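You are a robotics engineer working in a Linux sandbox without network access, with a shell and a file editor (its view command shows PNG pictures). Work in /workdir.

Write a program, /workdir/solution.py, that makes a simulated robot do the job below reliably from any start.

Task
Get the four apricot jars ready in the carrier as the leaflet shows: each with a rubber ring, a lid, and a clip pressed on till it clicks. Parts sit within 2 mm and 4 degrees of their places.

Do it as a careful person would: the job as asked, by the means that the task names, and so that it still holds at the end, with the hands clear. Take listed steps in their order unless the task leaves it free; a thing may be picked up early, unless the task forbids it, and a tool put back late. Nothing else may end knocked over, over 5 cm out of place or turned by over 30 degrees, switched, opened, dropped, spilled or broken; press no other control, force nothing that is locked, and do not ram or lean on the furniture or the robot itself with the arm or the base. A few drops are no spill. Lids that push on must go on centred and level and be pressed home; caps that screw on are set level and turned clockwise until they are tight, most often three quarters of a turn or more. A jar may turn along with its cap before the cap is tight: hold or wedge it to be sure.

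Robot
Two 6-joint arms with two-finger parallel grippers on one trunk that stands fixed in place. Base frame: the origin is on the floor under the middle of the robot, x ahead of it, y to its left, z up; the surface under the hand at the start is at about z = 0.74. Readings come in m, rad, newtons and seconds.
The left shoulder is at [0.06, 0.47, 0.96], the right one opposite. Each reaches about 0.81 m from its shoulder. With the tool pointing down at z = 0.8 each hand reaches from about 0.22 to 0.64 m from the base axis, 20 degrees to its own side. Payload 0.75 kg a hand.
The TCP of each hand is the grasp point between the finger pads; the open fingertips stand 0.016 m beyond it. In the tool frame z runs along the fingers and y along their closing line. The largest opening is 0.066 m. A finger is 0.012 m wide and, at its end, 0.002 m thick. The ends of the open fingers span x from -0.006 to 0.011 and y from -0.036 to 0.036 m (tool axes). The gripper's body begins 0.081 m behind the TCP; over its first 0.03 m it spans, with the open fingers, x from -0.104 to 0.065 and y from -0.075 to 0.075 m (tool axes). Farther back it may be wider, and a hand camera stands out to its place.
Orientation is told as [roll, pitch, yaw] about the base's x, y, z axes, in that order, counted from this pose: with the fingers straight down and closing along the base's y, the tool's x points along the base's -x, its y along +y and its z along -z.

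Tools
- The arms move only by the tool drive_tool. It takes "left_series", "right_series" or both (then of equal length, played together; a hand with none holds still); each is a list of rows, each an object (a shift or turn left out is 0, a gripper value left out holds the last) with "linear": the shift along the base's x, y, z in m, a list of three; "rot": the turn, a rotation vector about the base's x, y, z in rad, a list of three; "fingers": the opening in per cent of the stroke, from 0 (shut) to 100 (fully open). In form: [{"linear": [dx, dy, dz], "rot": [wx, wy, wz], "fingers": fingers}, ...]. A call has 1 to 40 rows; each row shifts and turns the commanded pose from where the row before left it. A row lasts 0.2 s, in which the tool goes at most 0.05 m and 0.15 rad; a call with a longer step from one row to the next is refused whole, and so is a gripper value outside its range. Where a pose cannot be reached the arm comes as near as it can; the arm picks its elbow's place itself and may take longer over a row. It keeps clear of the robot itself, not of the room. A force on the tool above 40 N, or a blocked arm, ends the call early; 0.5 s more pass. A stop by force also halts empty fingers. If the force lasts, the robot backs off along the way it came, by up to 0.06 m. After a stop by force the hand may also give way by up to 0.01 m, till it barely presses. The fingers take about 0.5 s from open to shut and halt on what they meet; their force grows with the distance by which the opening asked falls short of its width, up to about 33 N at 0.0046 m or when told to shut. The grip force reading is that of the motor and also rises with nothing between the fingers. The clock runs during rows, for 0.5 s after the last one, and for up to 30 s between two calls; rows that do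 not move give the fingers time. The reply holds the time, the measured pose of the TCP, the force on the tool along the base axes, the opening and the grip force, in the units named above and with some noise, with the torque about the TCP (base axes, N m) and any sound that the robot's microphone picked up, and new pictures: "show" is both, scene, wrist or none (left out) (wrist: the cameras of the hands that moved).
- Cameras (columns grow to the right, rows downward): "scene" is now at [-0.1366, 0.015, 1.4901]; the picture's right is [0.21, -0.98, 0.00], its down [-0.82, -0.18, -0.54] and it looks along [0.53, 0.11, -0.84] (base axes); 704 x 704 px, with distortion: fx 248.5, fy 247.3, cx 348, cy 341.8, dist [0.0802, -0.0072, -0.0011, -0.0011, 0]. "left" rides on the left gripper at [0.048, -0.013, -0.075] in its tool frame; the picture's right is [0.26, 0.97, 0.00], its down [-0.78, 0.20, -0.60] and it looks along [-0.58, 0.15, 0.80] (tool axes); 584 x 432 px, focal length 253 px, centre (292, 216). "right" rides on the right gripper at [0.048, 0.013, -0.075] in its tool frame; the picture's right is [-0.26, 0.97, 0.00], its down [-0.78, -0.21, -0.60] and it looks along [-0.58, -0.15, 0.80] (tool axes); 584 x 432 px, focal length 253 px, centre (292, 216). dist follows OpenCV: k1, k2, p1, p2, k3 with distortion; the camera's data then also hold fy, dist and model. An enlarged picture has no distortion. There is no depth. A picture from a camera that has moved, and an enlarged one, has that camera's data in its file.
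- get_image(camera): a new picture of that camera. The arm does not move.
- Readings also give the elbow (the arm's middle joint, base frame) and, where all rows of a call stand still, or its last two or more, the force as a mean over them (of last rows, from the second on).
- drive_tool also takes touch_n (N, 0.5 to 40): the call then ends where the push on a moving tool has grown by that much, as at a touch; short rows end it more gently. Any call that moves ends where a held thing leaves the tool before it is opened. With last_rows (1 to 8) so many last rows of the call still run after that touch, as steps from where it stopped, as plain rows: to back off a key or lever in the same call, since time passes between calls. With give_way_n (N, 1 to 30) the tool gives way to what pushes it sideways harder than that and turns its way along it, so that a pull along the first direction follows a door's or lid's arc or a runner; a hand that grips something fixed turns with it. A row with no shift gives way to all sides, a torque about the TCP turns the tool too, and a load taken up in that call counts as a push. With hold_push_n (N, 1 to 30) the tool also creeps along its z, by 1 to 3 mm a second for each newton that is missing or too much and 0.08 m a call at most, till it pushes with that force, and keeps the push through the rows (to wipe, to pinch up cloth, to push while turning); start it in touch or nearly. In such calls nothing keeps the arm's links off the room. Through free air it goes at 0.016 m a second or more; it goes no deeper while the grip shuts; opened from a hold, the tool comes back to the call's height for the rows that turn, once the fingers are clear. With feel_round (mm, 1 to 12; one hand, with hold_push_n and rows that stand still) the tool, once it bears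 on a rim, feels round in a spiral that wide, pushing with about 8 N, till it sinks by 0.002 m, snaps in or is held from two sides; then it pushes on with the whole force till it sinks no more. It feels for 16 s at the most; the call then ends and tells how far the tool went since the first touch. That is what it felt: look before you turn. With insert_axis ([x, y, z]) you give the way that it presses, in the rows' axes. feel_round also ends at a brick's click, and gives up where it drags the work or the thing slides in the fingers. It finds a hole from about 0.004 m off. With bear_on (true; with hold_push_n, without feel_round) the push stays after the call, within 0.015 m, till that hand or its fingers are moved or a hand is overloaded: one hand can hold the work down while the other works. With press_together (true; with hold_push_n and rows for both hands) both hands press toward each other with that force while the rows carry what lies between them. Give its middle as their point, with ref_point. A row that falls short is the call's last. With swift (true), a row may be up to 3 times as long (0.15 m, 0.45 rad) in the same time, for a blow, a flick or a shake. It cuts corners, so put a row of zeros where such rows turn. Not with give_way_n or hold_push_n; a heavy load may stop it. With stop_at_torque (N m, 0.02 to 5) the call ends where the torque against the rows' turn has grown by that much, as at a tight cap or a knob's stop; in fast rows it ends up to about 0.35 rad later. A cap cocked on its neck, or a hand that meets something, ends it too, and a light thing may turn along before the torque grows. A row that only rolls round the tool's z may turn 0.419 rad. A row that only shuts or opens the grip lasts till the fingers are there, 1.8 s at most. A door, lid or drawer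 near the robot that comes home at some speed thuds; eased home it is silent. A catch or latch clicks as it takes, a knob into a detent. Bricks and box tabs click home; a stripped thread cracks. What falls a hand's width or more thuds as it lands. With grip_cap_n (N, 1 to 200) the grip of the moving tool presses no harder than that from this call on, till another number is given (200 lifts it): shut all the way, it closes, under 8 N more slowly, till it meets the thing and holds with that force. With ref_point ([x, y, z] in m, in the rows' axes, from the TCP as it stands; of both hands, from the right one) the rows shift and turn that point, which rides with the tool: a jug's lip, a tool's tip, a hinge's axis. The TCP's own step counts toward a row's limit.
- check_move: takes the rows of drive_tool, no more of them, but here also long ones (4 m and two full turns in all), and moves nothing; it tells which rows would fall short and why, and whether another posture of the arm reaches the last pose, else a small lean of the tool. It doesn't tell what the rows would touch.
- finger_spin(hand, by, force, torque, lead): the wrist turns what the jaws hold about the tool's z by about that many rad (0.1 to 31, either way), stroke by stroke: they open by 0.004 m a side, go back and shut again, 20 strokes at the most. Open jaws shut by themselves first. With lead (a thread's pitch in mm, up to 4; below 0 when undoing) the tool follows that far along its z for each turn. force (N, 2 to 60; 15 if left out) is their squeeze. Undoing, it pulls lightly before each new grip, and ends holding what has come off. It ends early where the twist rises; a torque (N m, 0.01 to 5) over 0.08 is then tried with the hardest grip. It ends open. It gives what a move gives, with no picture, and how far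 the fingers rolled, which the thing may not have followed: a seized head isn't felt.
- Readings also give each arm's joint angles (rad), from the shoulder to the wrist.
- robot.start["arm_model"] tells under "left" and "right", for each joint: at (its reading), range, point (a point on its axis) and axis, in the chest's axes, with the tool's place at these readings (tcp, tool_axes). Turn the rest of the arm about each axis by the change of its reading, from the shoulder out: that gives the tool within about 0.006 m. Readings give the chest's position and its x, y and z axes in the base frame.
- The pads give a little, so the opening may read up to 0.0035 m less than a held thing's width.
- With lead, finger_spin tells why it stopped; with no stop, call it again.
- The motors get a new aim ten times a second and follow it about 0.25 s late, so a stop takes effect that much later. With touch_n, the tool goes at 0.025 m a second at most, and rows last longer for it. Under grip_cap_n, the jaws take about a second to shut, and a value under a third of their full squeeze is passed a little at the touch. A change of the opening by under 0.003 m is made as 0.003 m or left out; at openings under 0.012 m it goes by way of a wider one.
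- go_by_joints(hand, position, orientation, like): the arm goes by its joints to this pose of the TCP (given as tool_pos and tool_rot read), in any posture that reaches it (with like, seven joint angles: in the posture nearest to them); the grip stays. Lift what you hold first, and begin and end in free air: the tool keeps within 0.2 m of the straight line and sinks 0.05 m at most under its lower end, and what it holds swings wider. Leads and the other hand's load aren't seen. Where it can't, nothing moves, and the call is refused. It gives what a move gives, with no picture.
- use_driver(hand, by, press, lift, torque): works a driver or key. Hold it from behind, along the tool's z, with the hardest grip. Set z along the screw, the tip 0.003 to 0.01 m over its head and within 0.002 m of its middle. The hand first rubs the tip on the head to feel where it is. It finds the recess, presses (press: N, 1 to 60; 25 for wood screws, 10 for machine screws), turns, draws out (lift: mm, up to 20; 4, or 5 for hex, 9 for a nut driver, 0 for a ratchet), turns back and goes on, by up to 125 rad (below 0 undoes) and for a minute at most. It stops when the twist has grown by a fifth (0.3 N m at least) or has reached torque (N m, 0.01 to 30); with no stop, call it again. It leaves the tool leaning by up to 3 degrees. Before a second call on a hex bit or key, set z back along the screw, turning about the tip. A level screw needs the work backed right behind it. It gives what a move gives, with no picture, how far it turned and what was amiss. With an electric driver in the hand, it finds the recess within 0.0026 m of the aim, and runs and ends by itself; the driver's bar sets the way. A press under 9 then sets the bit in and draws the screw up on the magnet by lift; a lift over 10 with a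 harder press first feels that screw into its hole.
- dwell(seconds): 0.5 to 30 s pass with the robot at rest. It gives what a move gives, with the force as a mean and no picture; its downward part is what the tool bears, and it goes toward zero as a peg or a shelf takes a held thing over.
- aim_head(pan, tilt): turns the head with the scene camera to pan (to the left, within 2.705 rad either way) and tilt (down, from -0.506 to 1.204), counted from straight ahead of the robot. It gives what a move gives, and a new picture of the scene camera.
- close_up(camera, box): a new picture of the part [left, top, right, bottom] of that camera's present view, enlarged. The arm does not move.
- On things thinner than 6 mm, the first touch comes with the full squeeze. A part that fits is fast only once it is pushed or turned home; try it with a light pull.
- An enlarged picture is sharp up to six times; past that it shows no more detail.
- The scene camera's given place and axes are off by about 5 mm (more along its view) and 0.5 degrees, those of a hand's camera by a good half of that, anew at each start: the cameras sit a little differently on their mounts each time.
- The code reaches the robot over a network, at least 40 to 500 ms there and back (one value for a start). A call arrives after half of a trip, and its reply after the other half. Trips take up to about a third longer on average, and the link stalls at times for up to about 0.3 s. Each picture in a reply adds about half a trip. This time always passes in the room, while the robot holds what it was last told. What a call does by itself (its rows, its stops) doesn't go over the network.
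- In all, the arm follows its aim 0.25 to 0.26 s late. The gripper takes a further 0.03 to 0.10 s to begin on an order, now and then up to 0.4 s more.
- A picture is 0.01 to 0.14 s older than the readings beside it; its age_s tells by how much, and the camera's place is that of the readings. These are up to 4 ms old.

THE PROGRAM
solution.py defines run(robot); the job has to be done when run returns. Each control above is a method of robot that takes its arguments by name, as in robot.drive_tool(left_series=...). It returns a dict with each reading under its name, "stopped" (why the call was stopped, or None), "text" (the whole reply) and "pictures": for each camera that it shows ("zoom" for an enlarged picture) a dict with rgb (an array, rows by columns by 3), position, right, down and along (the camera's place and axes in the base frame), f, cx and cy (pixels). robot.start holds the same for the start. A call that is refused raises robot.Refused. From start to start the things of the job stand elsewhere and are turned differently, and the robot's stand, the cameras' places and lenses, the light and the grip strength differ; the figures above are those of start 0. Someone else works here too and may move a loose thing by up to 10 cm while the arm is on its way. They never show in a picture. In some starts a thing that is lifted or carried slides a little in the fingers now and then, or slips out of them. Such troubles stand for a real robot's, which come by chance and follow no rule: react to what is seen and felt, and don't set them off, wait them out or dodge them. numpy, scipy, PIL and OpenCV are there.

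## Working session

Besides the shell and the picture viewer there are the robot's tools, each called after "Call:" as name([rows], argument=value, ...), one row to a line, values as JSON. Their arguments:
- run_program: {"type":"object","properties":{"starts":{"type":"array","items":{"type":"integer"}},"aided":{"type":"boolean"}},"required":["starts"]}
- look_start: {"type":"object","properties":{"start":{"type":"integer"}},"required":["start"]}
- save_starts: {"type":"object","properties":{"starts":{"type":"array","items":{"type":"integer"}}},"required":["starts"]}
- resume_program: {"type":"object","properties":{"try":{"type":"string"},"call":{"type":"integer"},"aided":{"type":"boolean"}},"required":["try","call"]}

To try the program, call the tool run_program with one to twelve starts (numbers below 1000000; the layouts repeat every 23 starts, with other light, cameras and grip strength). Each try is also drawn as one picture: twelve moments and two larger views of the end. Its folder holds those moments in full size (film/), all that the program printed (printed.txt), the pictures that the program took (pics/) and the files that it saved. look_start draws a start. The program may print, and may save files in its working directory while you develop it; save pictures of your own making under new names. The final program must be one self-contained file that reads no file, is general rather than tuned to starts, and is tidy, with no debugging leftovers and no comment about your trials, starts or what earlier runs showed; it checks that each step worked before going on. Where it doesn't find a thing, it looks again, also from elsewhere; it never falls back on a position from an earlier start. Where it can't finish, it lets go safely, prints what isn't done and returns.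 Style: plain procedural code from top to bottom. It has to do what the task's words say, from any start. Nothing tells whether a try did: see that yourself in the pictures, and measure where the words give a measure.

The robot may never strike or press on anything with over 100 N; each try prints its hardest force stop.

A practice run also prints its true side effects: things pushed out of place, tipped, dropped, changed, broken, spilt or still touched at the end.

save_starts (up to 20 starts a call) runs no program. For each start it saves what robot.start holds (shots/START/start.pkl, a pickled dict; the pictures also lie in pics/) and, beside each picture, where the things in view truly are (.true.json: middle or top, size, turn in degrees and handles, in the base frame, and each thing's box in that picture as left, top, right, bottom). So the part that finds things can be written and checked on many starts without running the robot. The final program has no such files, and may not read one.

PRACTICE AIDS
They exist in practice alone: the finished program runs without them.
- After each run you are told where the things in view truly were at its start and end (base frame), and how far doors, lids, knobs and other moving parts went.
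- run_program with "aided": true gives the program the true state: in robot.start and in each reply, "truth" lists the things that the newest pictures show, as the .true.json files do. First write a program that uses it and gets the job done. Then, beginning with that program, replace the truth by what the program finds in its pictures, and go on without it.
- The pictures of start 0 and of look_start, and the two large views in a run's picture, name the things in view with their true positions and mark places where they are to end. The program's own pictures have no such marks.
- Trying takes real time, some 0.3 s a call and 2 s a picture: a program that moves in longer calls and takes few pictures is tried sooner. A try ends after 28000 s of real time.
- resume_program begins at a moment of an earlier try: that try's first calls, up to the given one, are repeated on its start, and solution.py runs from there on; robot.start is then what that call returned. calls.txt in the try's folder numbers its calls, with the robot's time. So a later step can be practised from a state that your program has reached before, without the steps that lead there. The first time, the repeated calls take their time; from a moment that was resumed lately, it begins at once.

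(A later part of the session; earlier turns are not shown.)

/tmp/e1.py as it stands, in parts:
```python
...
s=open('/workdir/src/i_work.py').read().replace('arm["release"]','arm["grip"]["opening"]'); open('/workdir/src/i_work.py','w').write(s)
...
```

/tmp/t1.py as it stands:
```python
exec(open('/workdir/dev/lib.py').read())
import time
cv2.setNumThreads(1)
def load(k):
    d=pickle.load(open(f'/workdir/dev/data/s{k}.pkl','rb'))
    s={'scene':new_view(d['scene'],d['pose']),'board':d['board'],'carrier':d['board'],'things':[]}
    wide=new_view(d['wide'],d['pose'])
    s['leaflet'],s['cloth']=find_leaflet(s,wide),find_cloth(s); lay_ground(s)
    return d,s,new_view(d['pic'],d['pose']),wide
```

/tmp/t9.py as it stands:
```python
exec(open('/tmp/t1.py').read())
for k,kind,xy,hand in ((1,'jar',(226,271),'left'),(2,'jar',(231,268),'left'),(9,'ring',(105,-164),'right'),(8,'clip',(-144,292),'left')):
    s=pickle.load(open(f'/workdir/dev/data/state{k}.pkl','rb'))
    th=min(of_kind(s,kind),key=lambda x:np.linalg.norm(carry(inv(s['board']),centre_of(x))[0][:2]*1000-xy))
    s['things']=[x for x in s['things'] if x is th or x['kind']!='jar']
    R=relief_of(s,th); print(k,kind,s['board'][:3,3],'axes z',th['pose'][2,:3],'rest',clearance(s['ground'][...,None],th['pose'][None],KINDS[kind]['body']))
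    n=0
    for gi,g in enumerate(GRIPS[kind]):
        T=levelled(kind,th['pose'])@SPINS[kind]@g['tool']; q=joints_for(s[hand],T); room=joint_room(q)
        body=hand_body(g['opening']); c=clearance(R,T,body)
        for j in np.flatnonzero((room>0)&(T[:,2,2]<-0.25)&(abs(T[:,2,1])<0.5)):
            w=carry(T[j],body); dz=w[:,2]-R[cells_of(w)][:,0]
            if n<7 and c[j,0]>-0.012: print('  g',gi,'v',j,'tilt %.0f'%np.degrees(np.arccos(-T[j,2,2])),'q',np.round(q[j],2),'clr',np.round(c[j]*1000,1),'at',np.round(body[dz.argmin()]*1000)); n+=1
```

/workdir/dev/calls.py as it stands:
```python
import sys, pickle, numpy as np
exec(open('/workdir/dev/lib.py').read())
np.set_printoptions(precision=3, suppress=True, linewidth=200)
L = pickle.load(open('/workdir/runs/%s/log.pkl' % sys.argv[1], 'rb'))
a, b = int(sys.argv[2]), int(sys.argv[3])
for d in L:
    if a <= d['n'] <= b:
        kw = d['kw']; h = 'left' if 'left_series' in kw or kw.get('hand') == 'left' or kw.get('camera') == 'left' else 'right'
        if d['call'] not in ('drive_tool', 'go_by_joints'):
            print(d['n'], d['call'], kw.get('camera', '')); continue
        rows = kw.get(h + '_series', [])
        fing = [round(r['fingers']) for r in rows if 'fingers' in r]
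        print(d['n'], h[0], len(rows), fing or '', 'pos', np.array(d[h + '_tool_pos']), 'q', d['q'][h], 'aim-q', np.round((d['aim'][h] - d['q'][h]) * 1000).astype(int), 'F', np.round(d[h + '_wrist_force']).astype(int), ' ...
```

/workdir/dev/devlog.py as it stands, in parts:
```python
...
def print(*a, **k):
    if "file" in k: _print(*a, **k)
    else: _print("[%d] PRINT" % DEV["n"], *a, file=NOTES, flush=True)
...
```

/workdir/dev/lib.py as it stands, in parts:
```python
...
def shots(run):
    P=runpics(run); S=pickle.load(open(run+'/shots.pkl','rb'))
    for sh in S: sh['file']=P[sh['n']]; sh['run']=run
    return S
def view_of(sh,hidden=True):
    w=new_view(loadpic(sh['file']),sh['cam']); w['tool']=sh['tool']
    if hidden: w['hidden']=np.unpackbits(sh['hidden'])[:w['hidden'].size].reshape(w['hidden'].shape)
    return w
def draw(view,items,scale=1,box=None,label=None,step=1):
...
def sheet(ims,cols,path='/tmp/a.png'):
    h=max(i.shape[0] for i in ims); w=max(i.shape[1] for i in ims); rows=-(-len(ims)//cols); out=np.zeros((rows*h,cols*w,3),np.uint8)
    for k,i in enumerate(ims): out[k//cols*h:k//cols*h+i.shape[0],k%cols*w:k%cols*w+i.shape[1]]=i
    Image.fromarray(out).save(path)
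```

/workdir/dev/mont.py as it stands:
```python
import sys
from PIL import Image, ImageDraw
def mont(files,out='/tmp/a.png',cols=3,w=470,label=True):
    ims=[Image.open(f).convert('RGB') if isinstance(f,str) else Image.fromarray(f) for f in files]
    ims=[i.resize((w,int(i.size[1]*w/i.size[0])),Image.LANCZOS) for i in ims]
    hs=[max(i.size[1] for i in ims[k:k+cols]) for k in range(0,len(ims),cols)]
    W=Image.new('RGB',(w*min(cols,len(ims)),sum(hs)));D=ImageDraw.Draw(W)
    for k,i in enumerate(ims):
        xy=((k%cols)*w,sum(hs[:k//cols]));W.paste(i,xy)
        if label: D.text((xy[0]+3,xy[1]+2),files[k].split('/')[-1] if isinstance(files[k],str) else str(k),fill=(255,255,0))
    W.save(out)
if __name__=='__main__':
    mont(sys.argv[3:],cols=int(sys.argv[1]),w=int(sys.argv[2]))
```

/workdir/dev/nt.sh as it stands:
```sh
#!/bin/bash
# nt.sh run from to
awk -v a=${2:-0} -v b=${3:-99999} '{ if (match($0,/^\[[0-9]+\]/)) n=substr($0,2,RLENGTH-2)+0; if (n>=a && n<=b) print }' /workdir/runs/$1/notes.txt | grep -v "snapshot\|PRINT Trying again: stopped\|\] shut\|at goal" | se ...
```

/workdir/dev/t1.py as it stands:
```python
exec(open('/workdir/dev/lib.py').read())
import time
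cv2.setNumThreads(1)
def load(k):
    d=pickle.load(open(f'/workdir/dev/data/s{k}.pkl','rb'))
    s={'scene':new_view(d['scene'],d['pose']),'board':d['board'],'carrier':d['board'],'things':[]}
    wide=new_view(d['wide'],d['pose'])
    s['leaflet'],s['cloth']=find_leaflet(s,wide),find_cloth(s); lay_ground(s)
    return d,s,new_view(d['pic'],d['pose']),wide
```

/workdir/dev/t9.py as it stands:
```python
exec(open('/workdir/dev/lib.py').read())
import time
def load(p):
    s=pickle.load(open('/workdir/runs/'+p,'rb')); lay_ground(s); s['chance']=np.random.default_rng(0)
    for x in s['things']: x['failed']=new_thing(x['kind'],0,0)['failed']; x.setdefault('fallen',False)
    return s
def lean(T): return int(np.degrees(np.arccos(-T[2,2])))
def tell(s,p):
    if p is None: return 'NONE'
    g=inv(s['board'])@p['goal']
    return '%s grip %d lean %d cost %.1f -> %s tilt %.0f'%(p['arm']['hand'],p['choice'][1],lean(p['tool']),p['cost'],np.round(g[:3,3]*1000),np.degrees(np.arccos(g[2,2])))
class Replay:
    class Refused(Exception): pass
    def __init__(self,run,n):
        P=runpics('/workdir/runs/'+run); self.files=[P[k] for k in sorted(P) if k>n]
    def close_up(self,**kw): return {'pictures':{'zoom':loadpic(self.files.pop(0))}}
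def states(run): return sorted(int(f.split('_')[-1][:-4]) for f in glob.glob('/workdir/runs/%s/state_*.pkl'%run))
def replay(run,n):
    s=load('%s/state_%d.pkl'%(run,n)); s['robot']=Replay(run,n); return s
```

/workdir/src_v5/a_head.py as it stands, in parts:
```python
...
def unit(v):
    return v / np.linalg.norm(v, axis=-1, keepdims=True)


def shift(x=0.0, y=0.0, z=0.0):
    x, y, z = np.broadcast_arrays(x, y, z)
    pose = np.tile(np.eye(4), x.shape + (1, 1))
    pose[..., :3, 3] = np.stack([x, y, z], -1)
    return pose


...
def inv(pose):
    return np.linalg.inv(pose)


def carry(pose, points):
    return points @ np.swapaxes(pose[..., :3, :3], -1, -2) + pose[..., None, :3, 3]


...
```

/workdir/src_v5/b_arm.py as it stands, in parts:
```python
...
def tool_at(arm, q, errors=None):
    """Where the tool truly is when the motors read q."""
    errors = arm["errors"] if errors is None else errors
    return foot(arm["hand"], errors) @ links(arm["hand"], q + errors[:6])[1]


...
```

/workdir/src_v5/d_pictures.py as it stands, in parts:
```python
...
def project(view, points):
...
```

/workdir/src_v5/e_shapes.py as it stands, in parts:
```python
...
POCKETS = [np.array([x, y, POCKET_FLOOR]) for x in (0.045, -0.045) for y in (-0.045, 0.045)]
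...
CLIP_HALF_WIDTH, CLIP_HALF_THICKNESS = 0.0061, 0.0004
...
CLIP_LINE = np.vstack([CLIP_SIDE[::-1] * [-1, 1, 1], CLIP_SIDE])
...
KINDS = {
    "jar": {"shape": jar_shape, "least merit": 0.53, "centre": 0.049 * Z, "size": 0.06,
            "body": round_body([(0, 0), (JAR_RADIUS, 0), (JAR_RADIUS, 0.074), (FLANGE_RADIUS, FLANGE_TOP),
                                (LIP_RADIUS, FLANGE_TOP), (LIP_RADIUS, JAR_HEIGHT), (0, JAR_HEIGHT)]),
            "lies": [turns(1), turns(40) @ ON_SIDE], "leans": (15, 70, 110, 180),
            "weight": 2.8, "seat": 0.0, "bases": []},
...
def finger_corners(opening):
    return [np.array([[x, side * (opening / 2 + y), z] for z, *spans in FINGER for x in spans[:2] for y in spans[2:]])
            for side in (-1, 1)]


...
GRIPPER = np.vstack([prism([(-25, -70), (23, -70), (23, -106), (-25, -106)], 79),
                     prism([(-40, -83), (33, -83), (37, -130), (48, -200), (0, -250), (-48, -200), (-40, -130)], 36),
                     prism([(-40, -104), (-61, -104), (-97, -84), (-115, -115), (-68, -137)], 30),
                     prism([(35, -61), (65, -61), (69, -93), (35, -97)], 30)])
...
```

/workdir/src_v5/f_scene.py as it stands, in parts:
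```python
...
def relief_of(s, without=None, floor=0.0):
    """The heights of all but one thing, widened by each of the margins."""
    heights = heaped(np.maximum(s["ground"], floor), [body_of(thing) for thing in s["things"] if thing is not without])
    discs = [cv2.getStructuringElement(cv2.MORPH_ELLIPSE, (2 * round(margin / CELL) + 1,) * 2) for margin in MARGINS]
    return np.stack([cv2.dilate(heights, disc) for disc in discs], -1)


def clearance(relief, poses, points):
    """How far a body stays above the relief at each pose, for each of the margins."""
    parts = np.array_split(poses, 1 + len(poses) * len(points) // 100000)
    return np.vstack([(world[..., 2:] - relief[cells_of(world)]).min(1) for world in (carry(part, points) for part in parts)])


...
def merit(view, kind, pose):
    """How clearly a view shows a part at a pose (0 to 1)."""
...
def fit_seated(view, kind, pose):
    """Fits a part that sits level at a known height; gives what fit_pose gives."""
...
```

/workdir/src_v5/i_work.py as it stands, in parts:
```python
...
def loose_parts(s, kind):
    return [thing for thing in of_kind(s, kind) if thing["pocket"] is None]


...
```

```bash
cd /workdir && W=175 bash dev/nt.sh 042_start84 170 460 | grep -v "landed\|hover\|base"
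```

```text
[170] SEAT 1 0.68 j(-1.3 -0.6) tw 0.0 TRUE (-1 -1 0.0) tilt 0 yaw -134
[173] see jar 0.79 moved (-0.1 0.4 0.4) err (-0.3 0.4 -0.1) tilt 0/0 
[173] PLAN jar 2 @89,281,49 t0 left 8 14 tilt 45 cost 0.9 seat
[185] hold jar 0.18/0.42 (-20.2 -6.8 11.3 40.8 -34.3 40.8) err (1.3 3.3 3.8) tilt 3/2 
[188] hold jar 0.42/0.72 (2.9 4.0 9.4 -21.0 79.4 -15.8) err (-0.5 0.2 -0.4) tilt 5/5 
[188] PRINT Setback: the jar cannot be set down there as it is held
[203] see jar 0.74 moved (-0.4 -0.0 0.2) err (-0.1 -0.0 -0.3) tilt 0/0 
[203] PLAN jar 2 @32,371,49 t0 left 8 5 tilt 45 cost 0.9 seat
[216] hold jar 0.43/0.32 (-1.2 0.1 0.2 -0.9 -10.6 -0.9) err (0.0 0.4 -0.8) tilt 0/0 
[230] see jar 0.74 moved (-1.2 0.2 -0.5) err (-0.1 0.3 -0.5) tilt 0/0 
[230] inspect jar (1.2 0.5) 0.0 TRUE (-1.0 -0.0 0.0) tilt 0 yaw -141
[234] SEAT 2 0.67 j(-1.2 0.2) tw 0.0 TRUE (-1 -0 0.0) tilt 0 yaw -141
[237] see jar 0.81 moved (-1.3 -0.2 -1.5) err (-0.2 0.6 -0.5) tilt 0/0 
[237] PLAN jar 3 @88,282,48 t0 left 13 0 tilt 30 cost 0.1 seat
[248] hold jar 0.67/0.66 (0.5 0.1 0.3 -1.5 3.5 0.9) err (-0.2 0.1 -0.6) tilt 0/0 
[263] see jar 0.85 moved (-0.9 0.1 -0.7) err (-0.7 0.1 -0.7) tilt 0/0 
[263] inspect jar (0.9 0.7) 0.0 TRUE (-0.0 0.0 0.0) tilt 0 yaw 70
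[267] SEAT 3 0.74 j(-0.4 -0.1) tw 0.0 TRUE (-0 0 0.0) tilt 0 yaw 70
[270] see ring 0.92 moved (-1.3 0.1 1.0) err (0.1 -0.3 -0.7) tilt 0/0 
[270] PLAN ring 0 @105,-240,11 t0 right 13 16 tilt 30 cost 0.5 seat
[284] hold ring 0.58/0.60 (-0.3 0.3 -0.5 21.9 -3.0 -17.9) err (1.0 -0.6 -1.1) tilt 6/6 
[298] see ring 0.62 moved (-0.7 -0.5 6.0) err (-0.1 -0.7 5.6) tilt 9/0 
[298] inspect ring (0.8 6.0) 9.3 TRUE (-2.0 -0.0 0.4) tilt 0 yaw -120
[298] PRINT Setback: the ring does not sit right
[302] board moved (0.0 0.0 0.0 0.0 0.0 0.0) carrier (0.7 -0.0 -0.0 -0.0 0.0 0.0)
[302] SEAT 1 0.71 j(-1.3 -0.6) tw 0.0 TRUE (-1 -1 0.0) tilt 0 yaw -134
[302] SEAT 2 0.68 j(-1.0 0.1) tw 0.0 TRUE (-1 -0 0.0) tilt 0 yaw -141
[305] see ring 0.61 moved (0.8 0.6 -5.7) err (0.7 -0.1 -0.1) tilt 0/0 
[309] SEAT 0 0.79 j(-1.6 0.0) r(-1.2 0.0) tw 0.0 TRUE (-2 -0 0.0) (-2 -0 0.4) tilt 0 yaw -120
[312] see ring 0.88 moved (-0.2 -0.1 1.0) err (1.2 -0.2 -0.6) tilt 0/0 
[312] PLAN ring 1 @106,-165,11 t0 right 19 16 tilt 48 cost 1.0 seat
[332] hold ring 0.29/0.47 (0.9 -0.1 -3.8 117.7 145.4 -130.7) err (1.6 0.2 -1.1) tilt 9/9 
[335] hold ring 0.51/0.51 (-0.1 -0.1 -0.2 5.2 5.2 -4.4) err (1.4 0.7 -1.3) tilt 8/8 
[347] see ring 0.66 moved (-2.4 0.2 5.1) err (1.0 -0.3 -0.3) tilt 12/12 
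[347] inspect ring (2.4 5.1) 12.1 TRUE (-4.0 0.0 5.4) tilt 12 yaw -99
[347] PRINT Setback: the ring does not sit right
[351] SEAT 3 0.76 j(-0.5 -0.1) tw 0.0 TRUE (-1 0 0.0) tilt 0 yaw 70
[354] see ring 0.78 moved (0.6 0.2 -0.6) err (1.7 -0.2 -0.9) tilt 14/12 
[365] recentre ring 1 (1.1 0.5 0.0) twist 0.0 left tilt 48 closing [0.86 0.5 ] F [-3.  1.  0.] open 53.6
[377] see ring 0.71 moved (0.3 -0.6 0.2) err (1.0 0.5 -0.2) tilt 0/0 
[377] inspect ring (0.7 0.2) 0.0 TRUE (-0.0 -1.0 0.4) tilt 0 yaw -106
[381] SEAT 1 0.83 j(-0.2 -0.1) r(1.0 -0.8) tw 0.0 TRUE (-0 0 0.0) (-0 -1 0.4) tilt 0 yaw -106
[384] see ring 0.86 moved (0.0 0.0 1.4) err (1.5 -0.3 -0.4) tilt 1/0 
[384] PLAN ring 2 @34,-165,12 t1 right 4 6 tilt 14 cost 0.3 seat
[398] hold ring 0.54/0.58 (2.0 0.2 -1.2 -46.3 35.9 -68.9) err (1.1 0.2 -0.9) tilt 5/7 
[414] see ring 0.60 moved (-0.5 0.3 -0.2) err (1.3 0.5 -0.6) tilt 1/0 
[414] inspect ring (0.5 0.2) 1.1 TRUE (-2.0 -0.0 0.4) tilt 0 yaw -178
[418] SEAT 2 0.68 j(-1.1 0.9) r(-1.0 0.4) tw 0.0 TRUE (-1 1 0.0) (-2 -0 0.4) tilt 0 yaw -178
[421] see ring 0.86 moved (-0.2 0.5 1.0) err (1.1 0.0 -0.5) tilt 0/0 
[421] PLAN ring 3 @34,-240,11 t0 right 13 11 tilt 30 cost 0.4 seat
[435] hold ring 0.61/0.65 (0.1 0.7 0.4 -12.3 -5.6 -6.7) err (0.3 0.2 -0.1) tilt 8/8 
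[447] see ring 0.62 moved (-1.6 -0.7 5.1) err (-0.4 -0.8 4.7) tilt 9/0 
[447] inspect ring (1.8 5.1) 9.2 TRUE (-1.0 0.0 0.4) tilt 0 yaw -31
[447] PRINT Setback: the ring does not sit right
[460] recentre ring 0 (1.3 0.2 0.0) twist 0.0 right tilt 38 closing [ 0.97 -0.26] F [-8. -3. -1.] open 53.8
```

```bash
cd /workdir && W=175 bash dev/nt.sh 042_start80 466 520 | grep -v "landed\|hover\|base"; cat dev/show.py; cat dev/lib.py; python3 dev/show.py 042_start84:298 042_start84:447 042_start80:459 042_start84:347
```

```text
[466] see ring 0.64 moved (-0.2 -0.0 0.4) err (-0.4 -1.3 4.5) tilt 9/0 
[475] recentre ring 2 (0.7 0.2 0.0) twist 0.0 left tilt 30 closing [0.86 0.5 ] F [ 4. -5.  0.] open 53.8
[481] see ring 0.62 moved (0.8 0.6 -0.0) err (0.4 -0.2 -0.4) tilt 0/0 
[481] inspect ring (1.0 0.0) 0.0 TRUE (2.0 0.0 0.4) tilt 0 yaw -44
[485] SEAT 2 0.68 j(0.6 0.2) r(1.4 0.3) tw 0.0 TRUE (1 0 0.0) (2 0 0.4) tilt 0 yaw -44
[488] see ring 0.92 moved (-1.4 0.7 1.3) err (1.1 -1.0 -0.6) tilt 0/0 
[488] PLAN ring 3 @105,-240,11 t0 right 17 17 tilt 43 cost 0.7 seat
[500] hold ring 0.49/0.51 (-1.4 -0.3 0.7 -28.2 3.4 -48.3) err (1.8 0.2 -1.9) tilt 7/8 
[509] see ring 0.67 moved (0.2 -0.2 -0.4) err (1.1 -0.8 -0.8) tilt 1/0 
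[509] inspect ring (0.3 0.4) 0.6 TRUE (-0.0 1.0 0.4) tilt 0 yaw -108
[513] SEAT 3 0.71 j(-0.9 1.1) r(-0.2 0.8) tw 0.0 TRUE (-0 1 0.0) (-0 1 0.4) tilt 0 yaw -108
[516] see lid 0.88 moved (0.5 -0.5 -0.9) err (1.6 -1.2 -0.2) tilt 15/15 
[516] PLAN lid 0 @-123,-235,3 t15 right 8 18 tilt 28 cost 0.9 seat
# show.py run:n run:n ...   draws the measured outlines on the shots
exec(open('/workdir/dev/lib.py').read())
ims=[]; cache={}
for a in sys.argv[1:]:
    run,n=a.split(':'); run=glob.glob('/workdir/runs/'+run)[0] if '_' in run else sorted(glob.glob('/workdir/runs/*_start'+run))[-1]
    S=cache.setdefault(run,None) or shots(run); cache[run]=S
    sel=[sh for sh in S if sh['n']==int(n)]
    v=view_of(sel[0])
    ims.append(draw(v,[(potted_jar_shape if sh['kind']=='base jar' else KINDS[sh['kind'].split()[-1]]['shape'],sh['pose']) for sh in sel],float(os.environ.get('S',0.7)),label=a))
sheet(ims,int(os.environ.get('C',3)))
import glob, pickle, json, sys, os
exec("".join(open(f).read() for f in sorted(glob.glob('/workdir/src/[a-z]_*.py'))))
np.set_printoptions(precision=4, suppress=True, linewidth=170)
def note(*a,quiet=False): pass
where=vs=shot=mm=lambda *a:''
from PIL import Image
sys.path.insert(0,'/workdir/dev')
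from mont import mont
def loadpic(f):
    c=json.load(open(f.replace('.png','.json')))
    c['rgb']=np.array(Image.open(f).convert('RGB'))
    return c
def runpics(run):
    L=pickle.load(open(run+'/log.pkl','rb')); F=[f for f in sorted(glob.glob(run+'/pics/*.png'),key=lambda f:int(os.path.basename(f).split('_')[0])) if not os.path.basename(f).startswith('000')]
    N=[d['n'] for d in L for _ in range(d['npics'])]
    return dict(zip(N,F[len(F)-len(N):]))
def shots(run):
    P=runpics(run); S=pickle.load(open(run+'/shots.pkl','rb'))
    for sh in S: sh['file']=P[sh['n']]; sh['run']=run
    return S
def view_of(sh,hidden=True):
    w=new_view(loadpic(sh['file']),sh['cam']); w['tool']=sh['tool']
    if hidden: w['hidden']=np.unpackbits(sh['hidden'])[:w['hidden'].size].reshape(w['hidden'].shape)
    return w
def draw(view,items,scale=1,box=None,label=None,step=1):
    im=np.ascontiguousarray(view['image'].clip(0,255).astype(np.uint8))
    im[view['hidden']>0]=im[view['hidden']>0]//2+np.array([0,0,80],np.uint8)
    o=np.zeros(2)
    if box is not None:
        b=np.round(box).astype(int); pad=cv2.copyMakeBorder(im,2000,2000,2000,2000,cv2.BORDER_CONSTANT); im=np.ascontiguousarray(pad[b[1]+2000:b[3]+2000,b[0]+2000:b[2]+2000]); o=b[:2]
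    im=cv2.resize(im,None,fx=scale,fy=scale,interpolation=cv2.INTER_CUBIC)
    for shape,pose in items:
        e=outline_in(view,shape,pose); at,n=trace(view,e,pose)
        idx,nn,off,_=match_edges(view,e,pose,1.5); ok=np.zeros(len(e),bool); ok[idx]=np.abs(off)<0.9
        for p,g in zip(at[::step].clip(-999,9999),ok[::step]): cv2.circle(im,tuple(np.round(((p-o)*scale-0.5)*4).astype(int)),4,(0,255,0) if g else (255,0,255),-1,cv2.LINE_AA,2)
    if label: cv2.putText(im,str(label),(3,12),0,0.4,(255,255,0),1,cv2.LINE_AA)
    return im
def sheet(ims,cols,path='/tmp/a.png'):
    h=max(i.shape[0] for i in ims); w=max(i.shape[1] for i in ims); rows=-(-len(ims)//cols); out=np.zeros((rows*h,cols*w,3),np.uint8)
    for k,i in enumerate(ims): out[k//cols*h:k//cols*h+i.shape[0],k%cols*w:k%cols*w+i.shape[1]]=i
    Image.fromarray(out).save(path)
```

View /tmp/a.png

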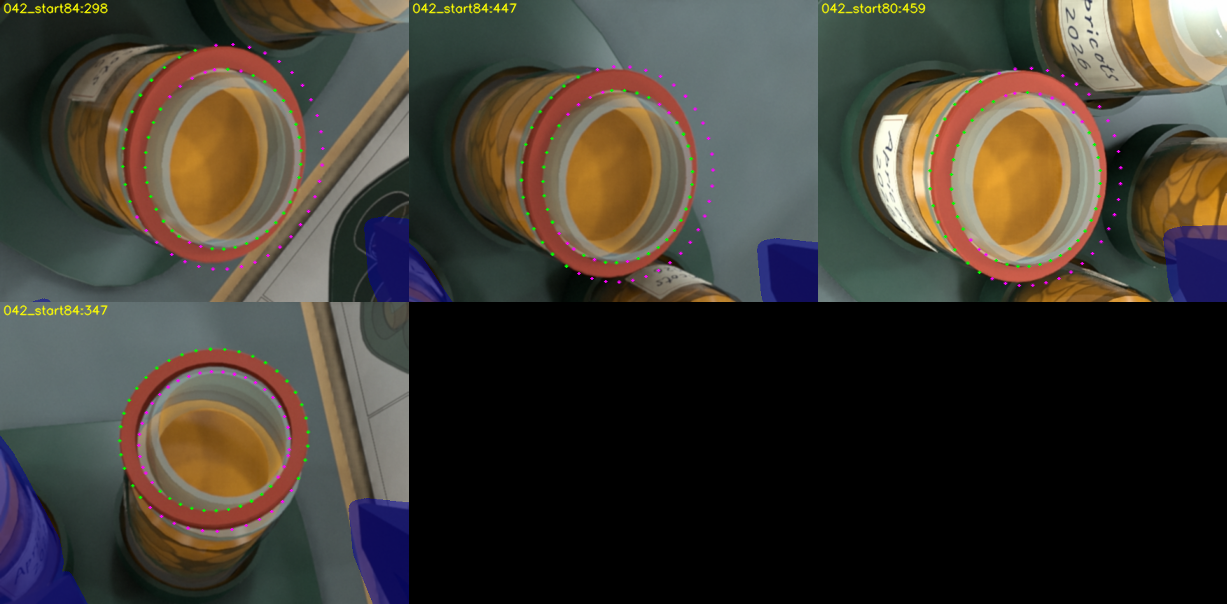

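```bash
cd /workdir && cat > /tmp/t.py <<'E'
exec(open('/workdir/dev/lib.py').read())
import re
rows=[]
for run in sorted(glob.glob('/workdir/runs/03[4-9]_*')+glob.glob('/workdir/runs/04[02]_*')):
    if not os.path.exists(run+'/notes.txt') or not os.path.exists(run+'/shots.pkl'): continue
    N={int(m.group(1)):m for m in re.finditer(r'\[(\d+)\] inspect ring \((\S+) (\S+)\) (\S+) TRUE \((\S+) (\S+) (\S+)\) tilt (\d+)',open(run+'/notes.txt').read())}
    if not N: continue
    try: S=shots(run)
    except Exception as e: continue
    for sh in S:
        if sh['n'] in N and sh['kind']=='ring':
            m=N[sh['n']]; v=view_of(sh)
            loc=(inv(sh['board'])@sh['pose'])[:3,3]; k=np.argmin([np.hypot(*(loc-p)[:2]) for p in POCKETS])
            seat=sh['board']@shift(*POCKETS[k]+KINDS['ring']['seat']*Z)
            p=fit_seated(v,'ring',seat)[0]
            rows.append((os.path.basename(run),sh['n'],merit(v,'ring',sh['pose']),merit(v,'ring',p),float(m.group(3)),float(m.group(4)),float(m.group(7)),int(m.group(8))))
good=[r for r in rows if r[7]<=2 and r[6]<1.5]; bad=[r for r in rows if r not in good]
print(len(good),'seated: seated-free',np.percentile([r[3]-r[2] for r in good],[0,2,10,50,90]),'abs',np.percentile([r[3] for r in good],[0,2,10,50]))
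print('false alarms'); [print(' %s %d free %.2f seated %.2f dz %.1f tilt %.1f true dz %.1f tilt %d'%r) for r in good if r[4]>3 or r[5]>4.5]
print('askew'); [print(' %s %d free %.2f seated %.2f dz %.1f tilt %.1f true dz %.1f tilt %d'%r) for r in bad]
E
python3 /tmp/t.py
```

```text
178 seated: seated-free [-0.1816 -0.0976 -0.0562 -0.0058  0.0153] abs [0.4838 0.4947 0.5615 0.6209]
false alarms
 037_start35 384 free 0.59 seated 0.50 dz 5.2 tilt 10.5 true dz 0.4 tilt 0
 039_start65 360 free 0.57 seated 0.52 dz 4.9 tilt 9.7 true dz 0.4 tilt 0
 039_start65 460 free 0.63 seated 0.59 dz 5.9 tilt 9.5 true dz 0.4 tilt 0
 040_start74 364 free 0.65 seated 0.56 dz 4.6 tilt 8.8 true dz 0.4 tilt 0
 040_start79 446 free 0.67 seated 0.48 dz 5.8 tilt 9.5 true dz 0.4 tilt 0
 042_start80 459 free 0.64 seated 0.58 dz 4.5 tilt 8.5 true dz 0.4 tilt 0
 042_start84 298 free 0.62 seated 0.58 dz 6.0 tilt 9.3 true dz 0.4 tilt 0
 042_start84 447 free 0.62 seated 0.56 dz 5.1 tilt 9.2 true dz 0.4 tilt 0
 042_start88 332 free 0.58 seated 0.51 dz 4.4 tilt 8.9 true dz 0.4 tilt 0
askew
 036_start35 360 free 0.64 seated 0.35 dz 5.1 tilt 10.8 true dz 5.4 tilt 12
 036_start43 522 free 0.71 seated 0.24 dz 4.7 tilt 13.8 true dz 5.4 tilt 12
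 039_start47 455 free 0.70 seated 0.70 dz 0.2 tilt 0.0 true dz 0.4 tilt 180
 039_start55 333 free 0.68 seated 0.26 dz 5.3 tilt 15.6 true dz 6.4 tilt 15
 039_start63 417 free 0.74 seated 0.34 dz 4.9 tilt 12.4 true dz 5.4 tilt 12
 040_start69 369 free 0.78 seated 0.36 dz 5.2 tilt 13.5 true dz 6.4 tilt 13
 040_start70 335 free 0.73 seated 0.33 dz 4.9 tilt 13.1 true dz 5.4 tilt 12
 042_start84 347 free 0.66 seated 0.36 dz 5.1 tilt 12.1 true dz 5.4 tilt 12
```

```bash
cd /workdir && W=175 bash dev/nt.sh 042_start111 790 870 | grep -v "landed\|base"; W=175 bash dev/nt.sh 042_start81 755 960 | grep -v "landed\|base\|under\|SEAT\|recentre\|press"; python3 dev/show.py 042_start111:800 042_start111:803 2>&1 | tail -1
```

```text
[791] hold clip 0.61/0.61 (-1.1 -0.5 -0.3 -2.3 5.9 -4.3) err (0.1 -0.1 -0.6) tilt 90/90 
[804] see clip 0.76 moved (1.9 -0.7 -1.9) err (0.8 0.5 -2.0) tilt 90/90 
[804] PLAN clip 2 @-213,19,-5 t90 left 52 1 tilt 1 cost 6.6 @-215,-120,-3 t90
[807] hover clip 0.42/0.39 moved (-0.8 -0.1 0.1) err (0.0 0.3 -1.9) tilt 90/90 
[809] NOT LANDED (1.5 -1.1 13.0) F [-9. 11. 20.] open 17.4
[809] PRINT Setback: the fingers do not come down around the clip
[817] see clip 0.80 moved (1.1 -0.7 0.6) err (0.1 0.6 -1.3) tilt 90/90 
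[817] PLAN clip 2 @-213,18,-4 t90 left 8 0 tilt 45 cost 1.2 seat
[820] hover clip 0.79/0.79 moved (0.1 0.1 0.1) err (0.1 0.7 -1.2) tilt 90/90 
[829] hold clip 0.63/0.63 (0.3 -0.7 0.2 3.4 7.5 -0.4) err (0.3 -0.1 -1.1) tilt 0/0 
[837] press 2 (1.0 -0.4 -1.7) F [-1.  0.  7.] open 61.1
[840] TEXT heard: snap
[840] press 11 (0.6 0.3 -2.9) F [ 0.  2. 16.] open 61.1
[846] under clip 0.81 (0.2 -1.3 -0.5) 
[846] under lid 0.93 55 (0.3 -0.9) TRUE (1.0 -2.0 -0.2) jar (1.0 -1.0 0.0) 
[846] under ring 0.86 12 (0.5 -0.4) TRUE (1.0 -2.0 0.4) jar (1.0 -1.0 0.0) 
[850] SEAT 2 0.74 j(0.0 -1.2) r(0.5 -1.6) l(0.3 -2.1) c(0.0 -1.2) tw 0.0 TRUE (1 -1 0.0) (1 -2 0.4) (1 -2 -0.2) (1 -1 0.1) tilt 0 yaw -90
[858] recentre clip 2 (0.4 0.8 0.0) twist 0.0 right tilt 48 closing [-0.71  0.7 ] F [0. 2. 0.] open 54.1
[864] under clip 0.70 (0.8 0.5 -0.5) 
[864] under lid 0.82 45 (-0.2 -0.9) TRUE (1.0 -1.0 -0.2) jar (2.0 0.0 0.0) 
[864] under ring 0.79 11 (-0.7 -0.5) TRUE (1.0 -1.0 0.4) jar (2.0 0.0 0.0) 
[868] SEAT 2 0.80 j(1.0 0.1) r(0.3 -0.3) l(0.8 -0.7) c(1.0 0.1) tw -0.2 TRUE (2 0 0.0) (1 -1 0.4) (1 -1 -0.2) (2 0 0.1) tilt 0 yaw -91
[767] see clip 0.72 moved (-0.6 -0.2 -0.3) err (0.0 0.5 -1.1) tilt 109/109 
[767] PLAN clip 2 @-140,268,1 t109 left 7 0 tilt 49 cost 3.0 seat
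[770] hover clip 0.70/0.70 moved (-0.2 0.3 0.0) err (-0.1 0.8 -1.0) tilt 109/109 
[778] hold clip 0.21/0.23 (1.8 3.0 1.5 -2.9 -11.1 15.1) err (13.8 -2.7 -18.7) tilt 1/71 
[778] PRINT Setback: the clip is not seen in the hand
[790] gone clip @-140,268,2 t109 0.11978475600766622
[790] found clip @-159,259,6 t179 0.82
[793] see clip 0.77 moved (-0.2 -0.2 -0.4) err (0.2 0.5 -1.1) tilt 179/180 
[793] PLAN clip 2 @-159,258,5 t179 left 27 0 tilt 38 cost 4.9 @-215,64,-3 t90
[796] hover clip 0.73/0.74 moved (-0.1 0.1 0.3) err (0.1 0.6 -0.8) tilt 180/180 
[804] hold clip 0.59/0.59 (-0.3 0.8 -0.7 -4.3 -4.9 -1.3) err (-0.1 -0.7 -1.1) tilt 89/89 
[818] see clip 0.73 moved (-0.1 3.0 -1.0) err (-0.4 0.5 -1.1) tilt 90/90 
[818] PLAN clip 2 @-215,67,-4 t90 left 14 1 tilt 45 cost 1.1 seat
[821] hover clip 0.72/0.73 moved (0.1 0.2 0.2) err (-0.2 0.7 -0.8) tilt 90/90 
[830] hold clip 0.62/0.63 (-1.1 0.8 -0.2 -1.5 -8.9 -9.6) err (0.4 -0.0 -1.0) tilt 1/1 
[846] TEXT heard: snap
[906] see clip 0.64 moved (-0.2 0.1 1.0) err (-0.2 0.6 -0.4) tilt 89/89 
[906] PLAN clip 3 @13,385,5 t89 left 6 0 tilt 20 cost 3.3 seat
[909] hover clip 0.69/0.69 moved (-0.5 -0.2 0.2) err (-0.7 0.4 -0.2) tilt 89/89 
[924] hold clip 0.31/0.55 (0.9 1.8 -2.5 -282.8 -101.0 130.5) err (0.2 -0.4 -0.2) tilt 7/5 
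[924] PRINT Setback: the clip cannot be set down there as it is held
[939] see clip 0.72 moved (3.3 -1.4 -0.6) err (-0.3 0.0 0.2) tilt 89/89 
[939] PLAN clip 3 @16,383,5 t89 left 16 1 tilt 21 cost 3.6 seat
[942] hover clip 0.65/0.65 moved (-0.1 0.0 0.1) err (-0.4 0.1 0.2) tilt 89/89 
[952] hold clip 0.53/0.58 (-0.7 0.7 1.4 0.3 13.2 -1.8) err (0.8 -0.6 -0.2) tilt 1/0 
IndexError: list index out of range
```

```bash
cd /workdir && python3 dev/calls.py 042_start111 805 812 | cut -c1-200; python3 dev/show.py 042_start111:804 042_start111:807 042_start111:817 042_start81:767 042_start81:770 042_start81:778
```

```text
805 l 24 [24] pos [0.342 0.121 0.789] q [-0.901  0.569  1.695  0.031  0.848  1.909] aim-q [ -162  -143   116   326    13 -2054] F [0 2 0] op 16.1  
806 l 5  pos [0.342 0.12  0.771] q [-0.901  0.61   1.695  0.03   0.808  1.904] aim-q [  3 -55 -10  -2  43   6] F [-1  1  1] op 16.1  
807 close_up left
808 l 4  pos [0.342 0.121 0.77 ] q [-0.898  0.614  1.689  0.023  0.817  1.918] aim-q [  0 -20  -3   6  -8 -11] F [0 0 0] op 16.1  
809 l 5  pos [0.344 0.119 0.768] q [-0.898  0.621  1.689  0.023  0.799  1.916] aim-q [  2 -22 -11  -3  22   1] F [-9 11 20] op 17.4  
810 l 6  pos [0.344 0.119 0.785] q [-0.898  0.584  1.686  0.023  0.838  1.916] aim-q [  2  52  -8  -4 -52  -1] F [ 2 -1  0] op 16.1  
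811 l 31  pos [0.26  0.53  1.082] q [ 0.295 -0.599  2.045 -0.002  1.538 -0.005] aim-q [-1193  1164  -364    22  -696  1921] F [1 0 1] op 16.1  
812 close_up scene
```

View /tmp/a.png

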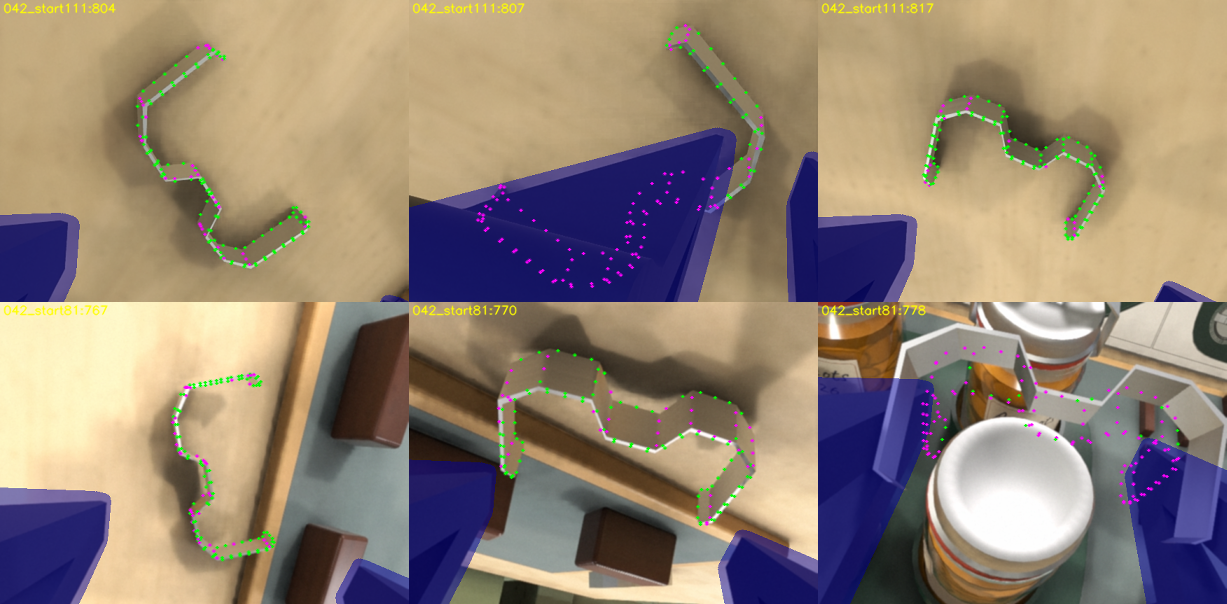

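```bash
cd /workdir && cat > /tmp/t.py <<'E'
exec(open('/workdir/dev/t9.py').read())
L=pickle.load(open('/workdir/runs/042_start111/log.pkl','rb'))
n=[k for k in states('042_start111') if k<809][-1]; s=load('042_start111/state_%d.pkl'%n)
arm=s['left']
for d in L:
    if d['n'] in (808,809,810):
        F=np.array(d['left_wrist_force']); M=np.array(d['left_ft_torque']); T=tool_at(arm,d['q']['left'])
        print(d['n'],F,M,T[:3,3])
        if d['n']==809:
            r0=np.cross(F,M)/(F@F); u=unit(F); print('residual',M@u)
            for t in (-0.03,0,0.03,0.06,0.09,0.12,0.15): p=T[:3,3]+r0+t*u; print(p, (inv(T)@np.r_[p,1])[:3])
            print(T)
            R=relief_of(s,loose_parts(s,'clip')[0]); 
            print(clearance(R,np.array([T,shift(0,0,-0.013)@T]),GRIPPER))
for t in s['things']:
    if t['kind'] in('clip','lid'): print(t['kind'],t['pose'][:3,3])
E
python3 /tmp/t.py
```

```text
808 [-0.3  0.2 -0.1] [-0.09 -0.14 -0.06] [0.3405 0.119  0.7819]
809 [-8.6 10.7 20.2] [0.23 0.08 0.08] [0.342  0.117  0.7791]
residual 0.020226715471784062
[0.3513 0.1128 0.749 ] [0.0075 0.0063 0.0302]
[0.3408 0.126  0.7738] [ 0.0013 -0.009   0.0052]
[0.3302 0.1391 0.7986] [-0.0048 -0.0243 -0.0199]
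[0.3196 0.1523 0.8234] [-0.011  -0.0396 -0.0449]
[0.3091 0.1654 0.8482] [-0.0171 -0.0549 -0.07  ]
[0.2985 0.1786 0.873 ] [-0.0233 -0.0702 -0.0951]
[0.288  0.1917 0.8978] [-0.0294 -0.0855 -0.1201]
[[ 0.9573  0.289   0.0099  0.342 ]
 [ 0.2891 -0.9572 -0.0109  0.117 ]
 [ 0.0063  0.0133 -0.9999  0.7791]
 [ 0.      0.      0.      1.    ]]
[[0.0851 0.0848 0.0801 0.0718]
 [0.0721 0.0718 0.0671 0.0588]]
810 [ 1.5 -1.   0.3] [0.06 0.11 0.02] [0.3423 0.1169 0.7965]
lid [0.493  0.0752 0.8609]
lid [0.5832 0.0746 0.8608]
lid [0.582  0.1653 0.8608]
clip [0.43   0.3136 0.7666]
clip [0.32   0.1334 0.7576]
clip [0.5821 0.1654 0.8722]
clip [0.5831 0.0753 0.8722]
lid [0.4926 0.1639 0.8607]
```

```bash
cd /workdir && cat >> /tmp/t.py <<'E'
S=shots('/workdir/runs/042_start111'); ims=[]
T=tool_at(arm,[d for d in L if d['n']==809][0]['q']['left'])
for n in (804,807):
    sh=[x for x in S if x['n']==n][0]; v=view_of(sh,False); im=draw(v,[],1.2)
    for f in finger_corners(0.016):
        for k in (0,4):
            p=project(v,carry(T,f[k:k+4][[0,1,3,2]]))*1.2; cv2.polylines(im,[p.astype(np.int32)],True,(255,0,0) if k==0 else (0,0,255),1)
    ims.append(im)
    print(np.round(carry(inv(T)@sh['pose'],CLIP_LINE+CLIP_HALF_WIDTH*Y)*1000,1))
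sheet(ims,2)
E
python3 /tmp/t.py | tail -12
```

```text
[[-24.1 -54.6  16.3]
 [-27.6 -55.3  16.3]
 [-40.9 -37.4  16.4]
 [-38.1 -28.   16.6]
 [-29.5 -21.   16.7]
 [-20.5 -24.8  16.7]
 [-10.7 -17.5  16.8]
 [-11.8  -7.8  16.9]
 [ -2.6  -1.6  17. ]
 [  7.2  -1.6  17.1]
 [ 20.6 -19.5  16.9]
 [ 18.9 -22.6  16.9]]
```

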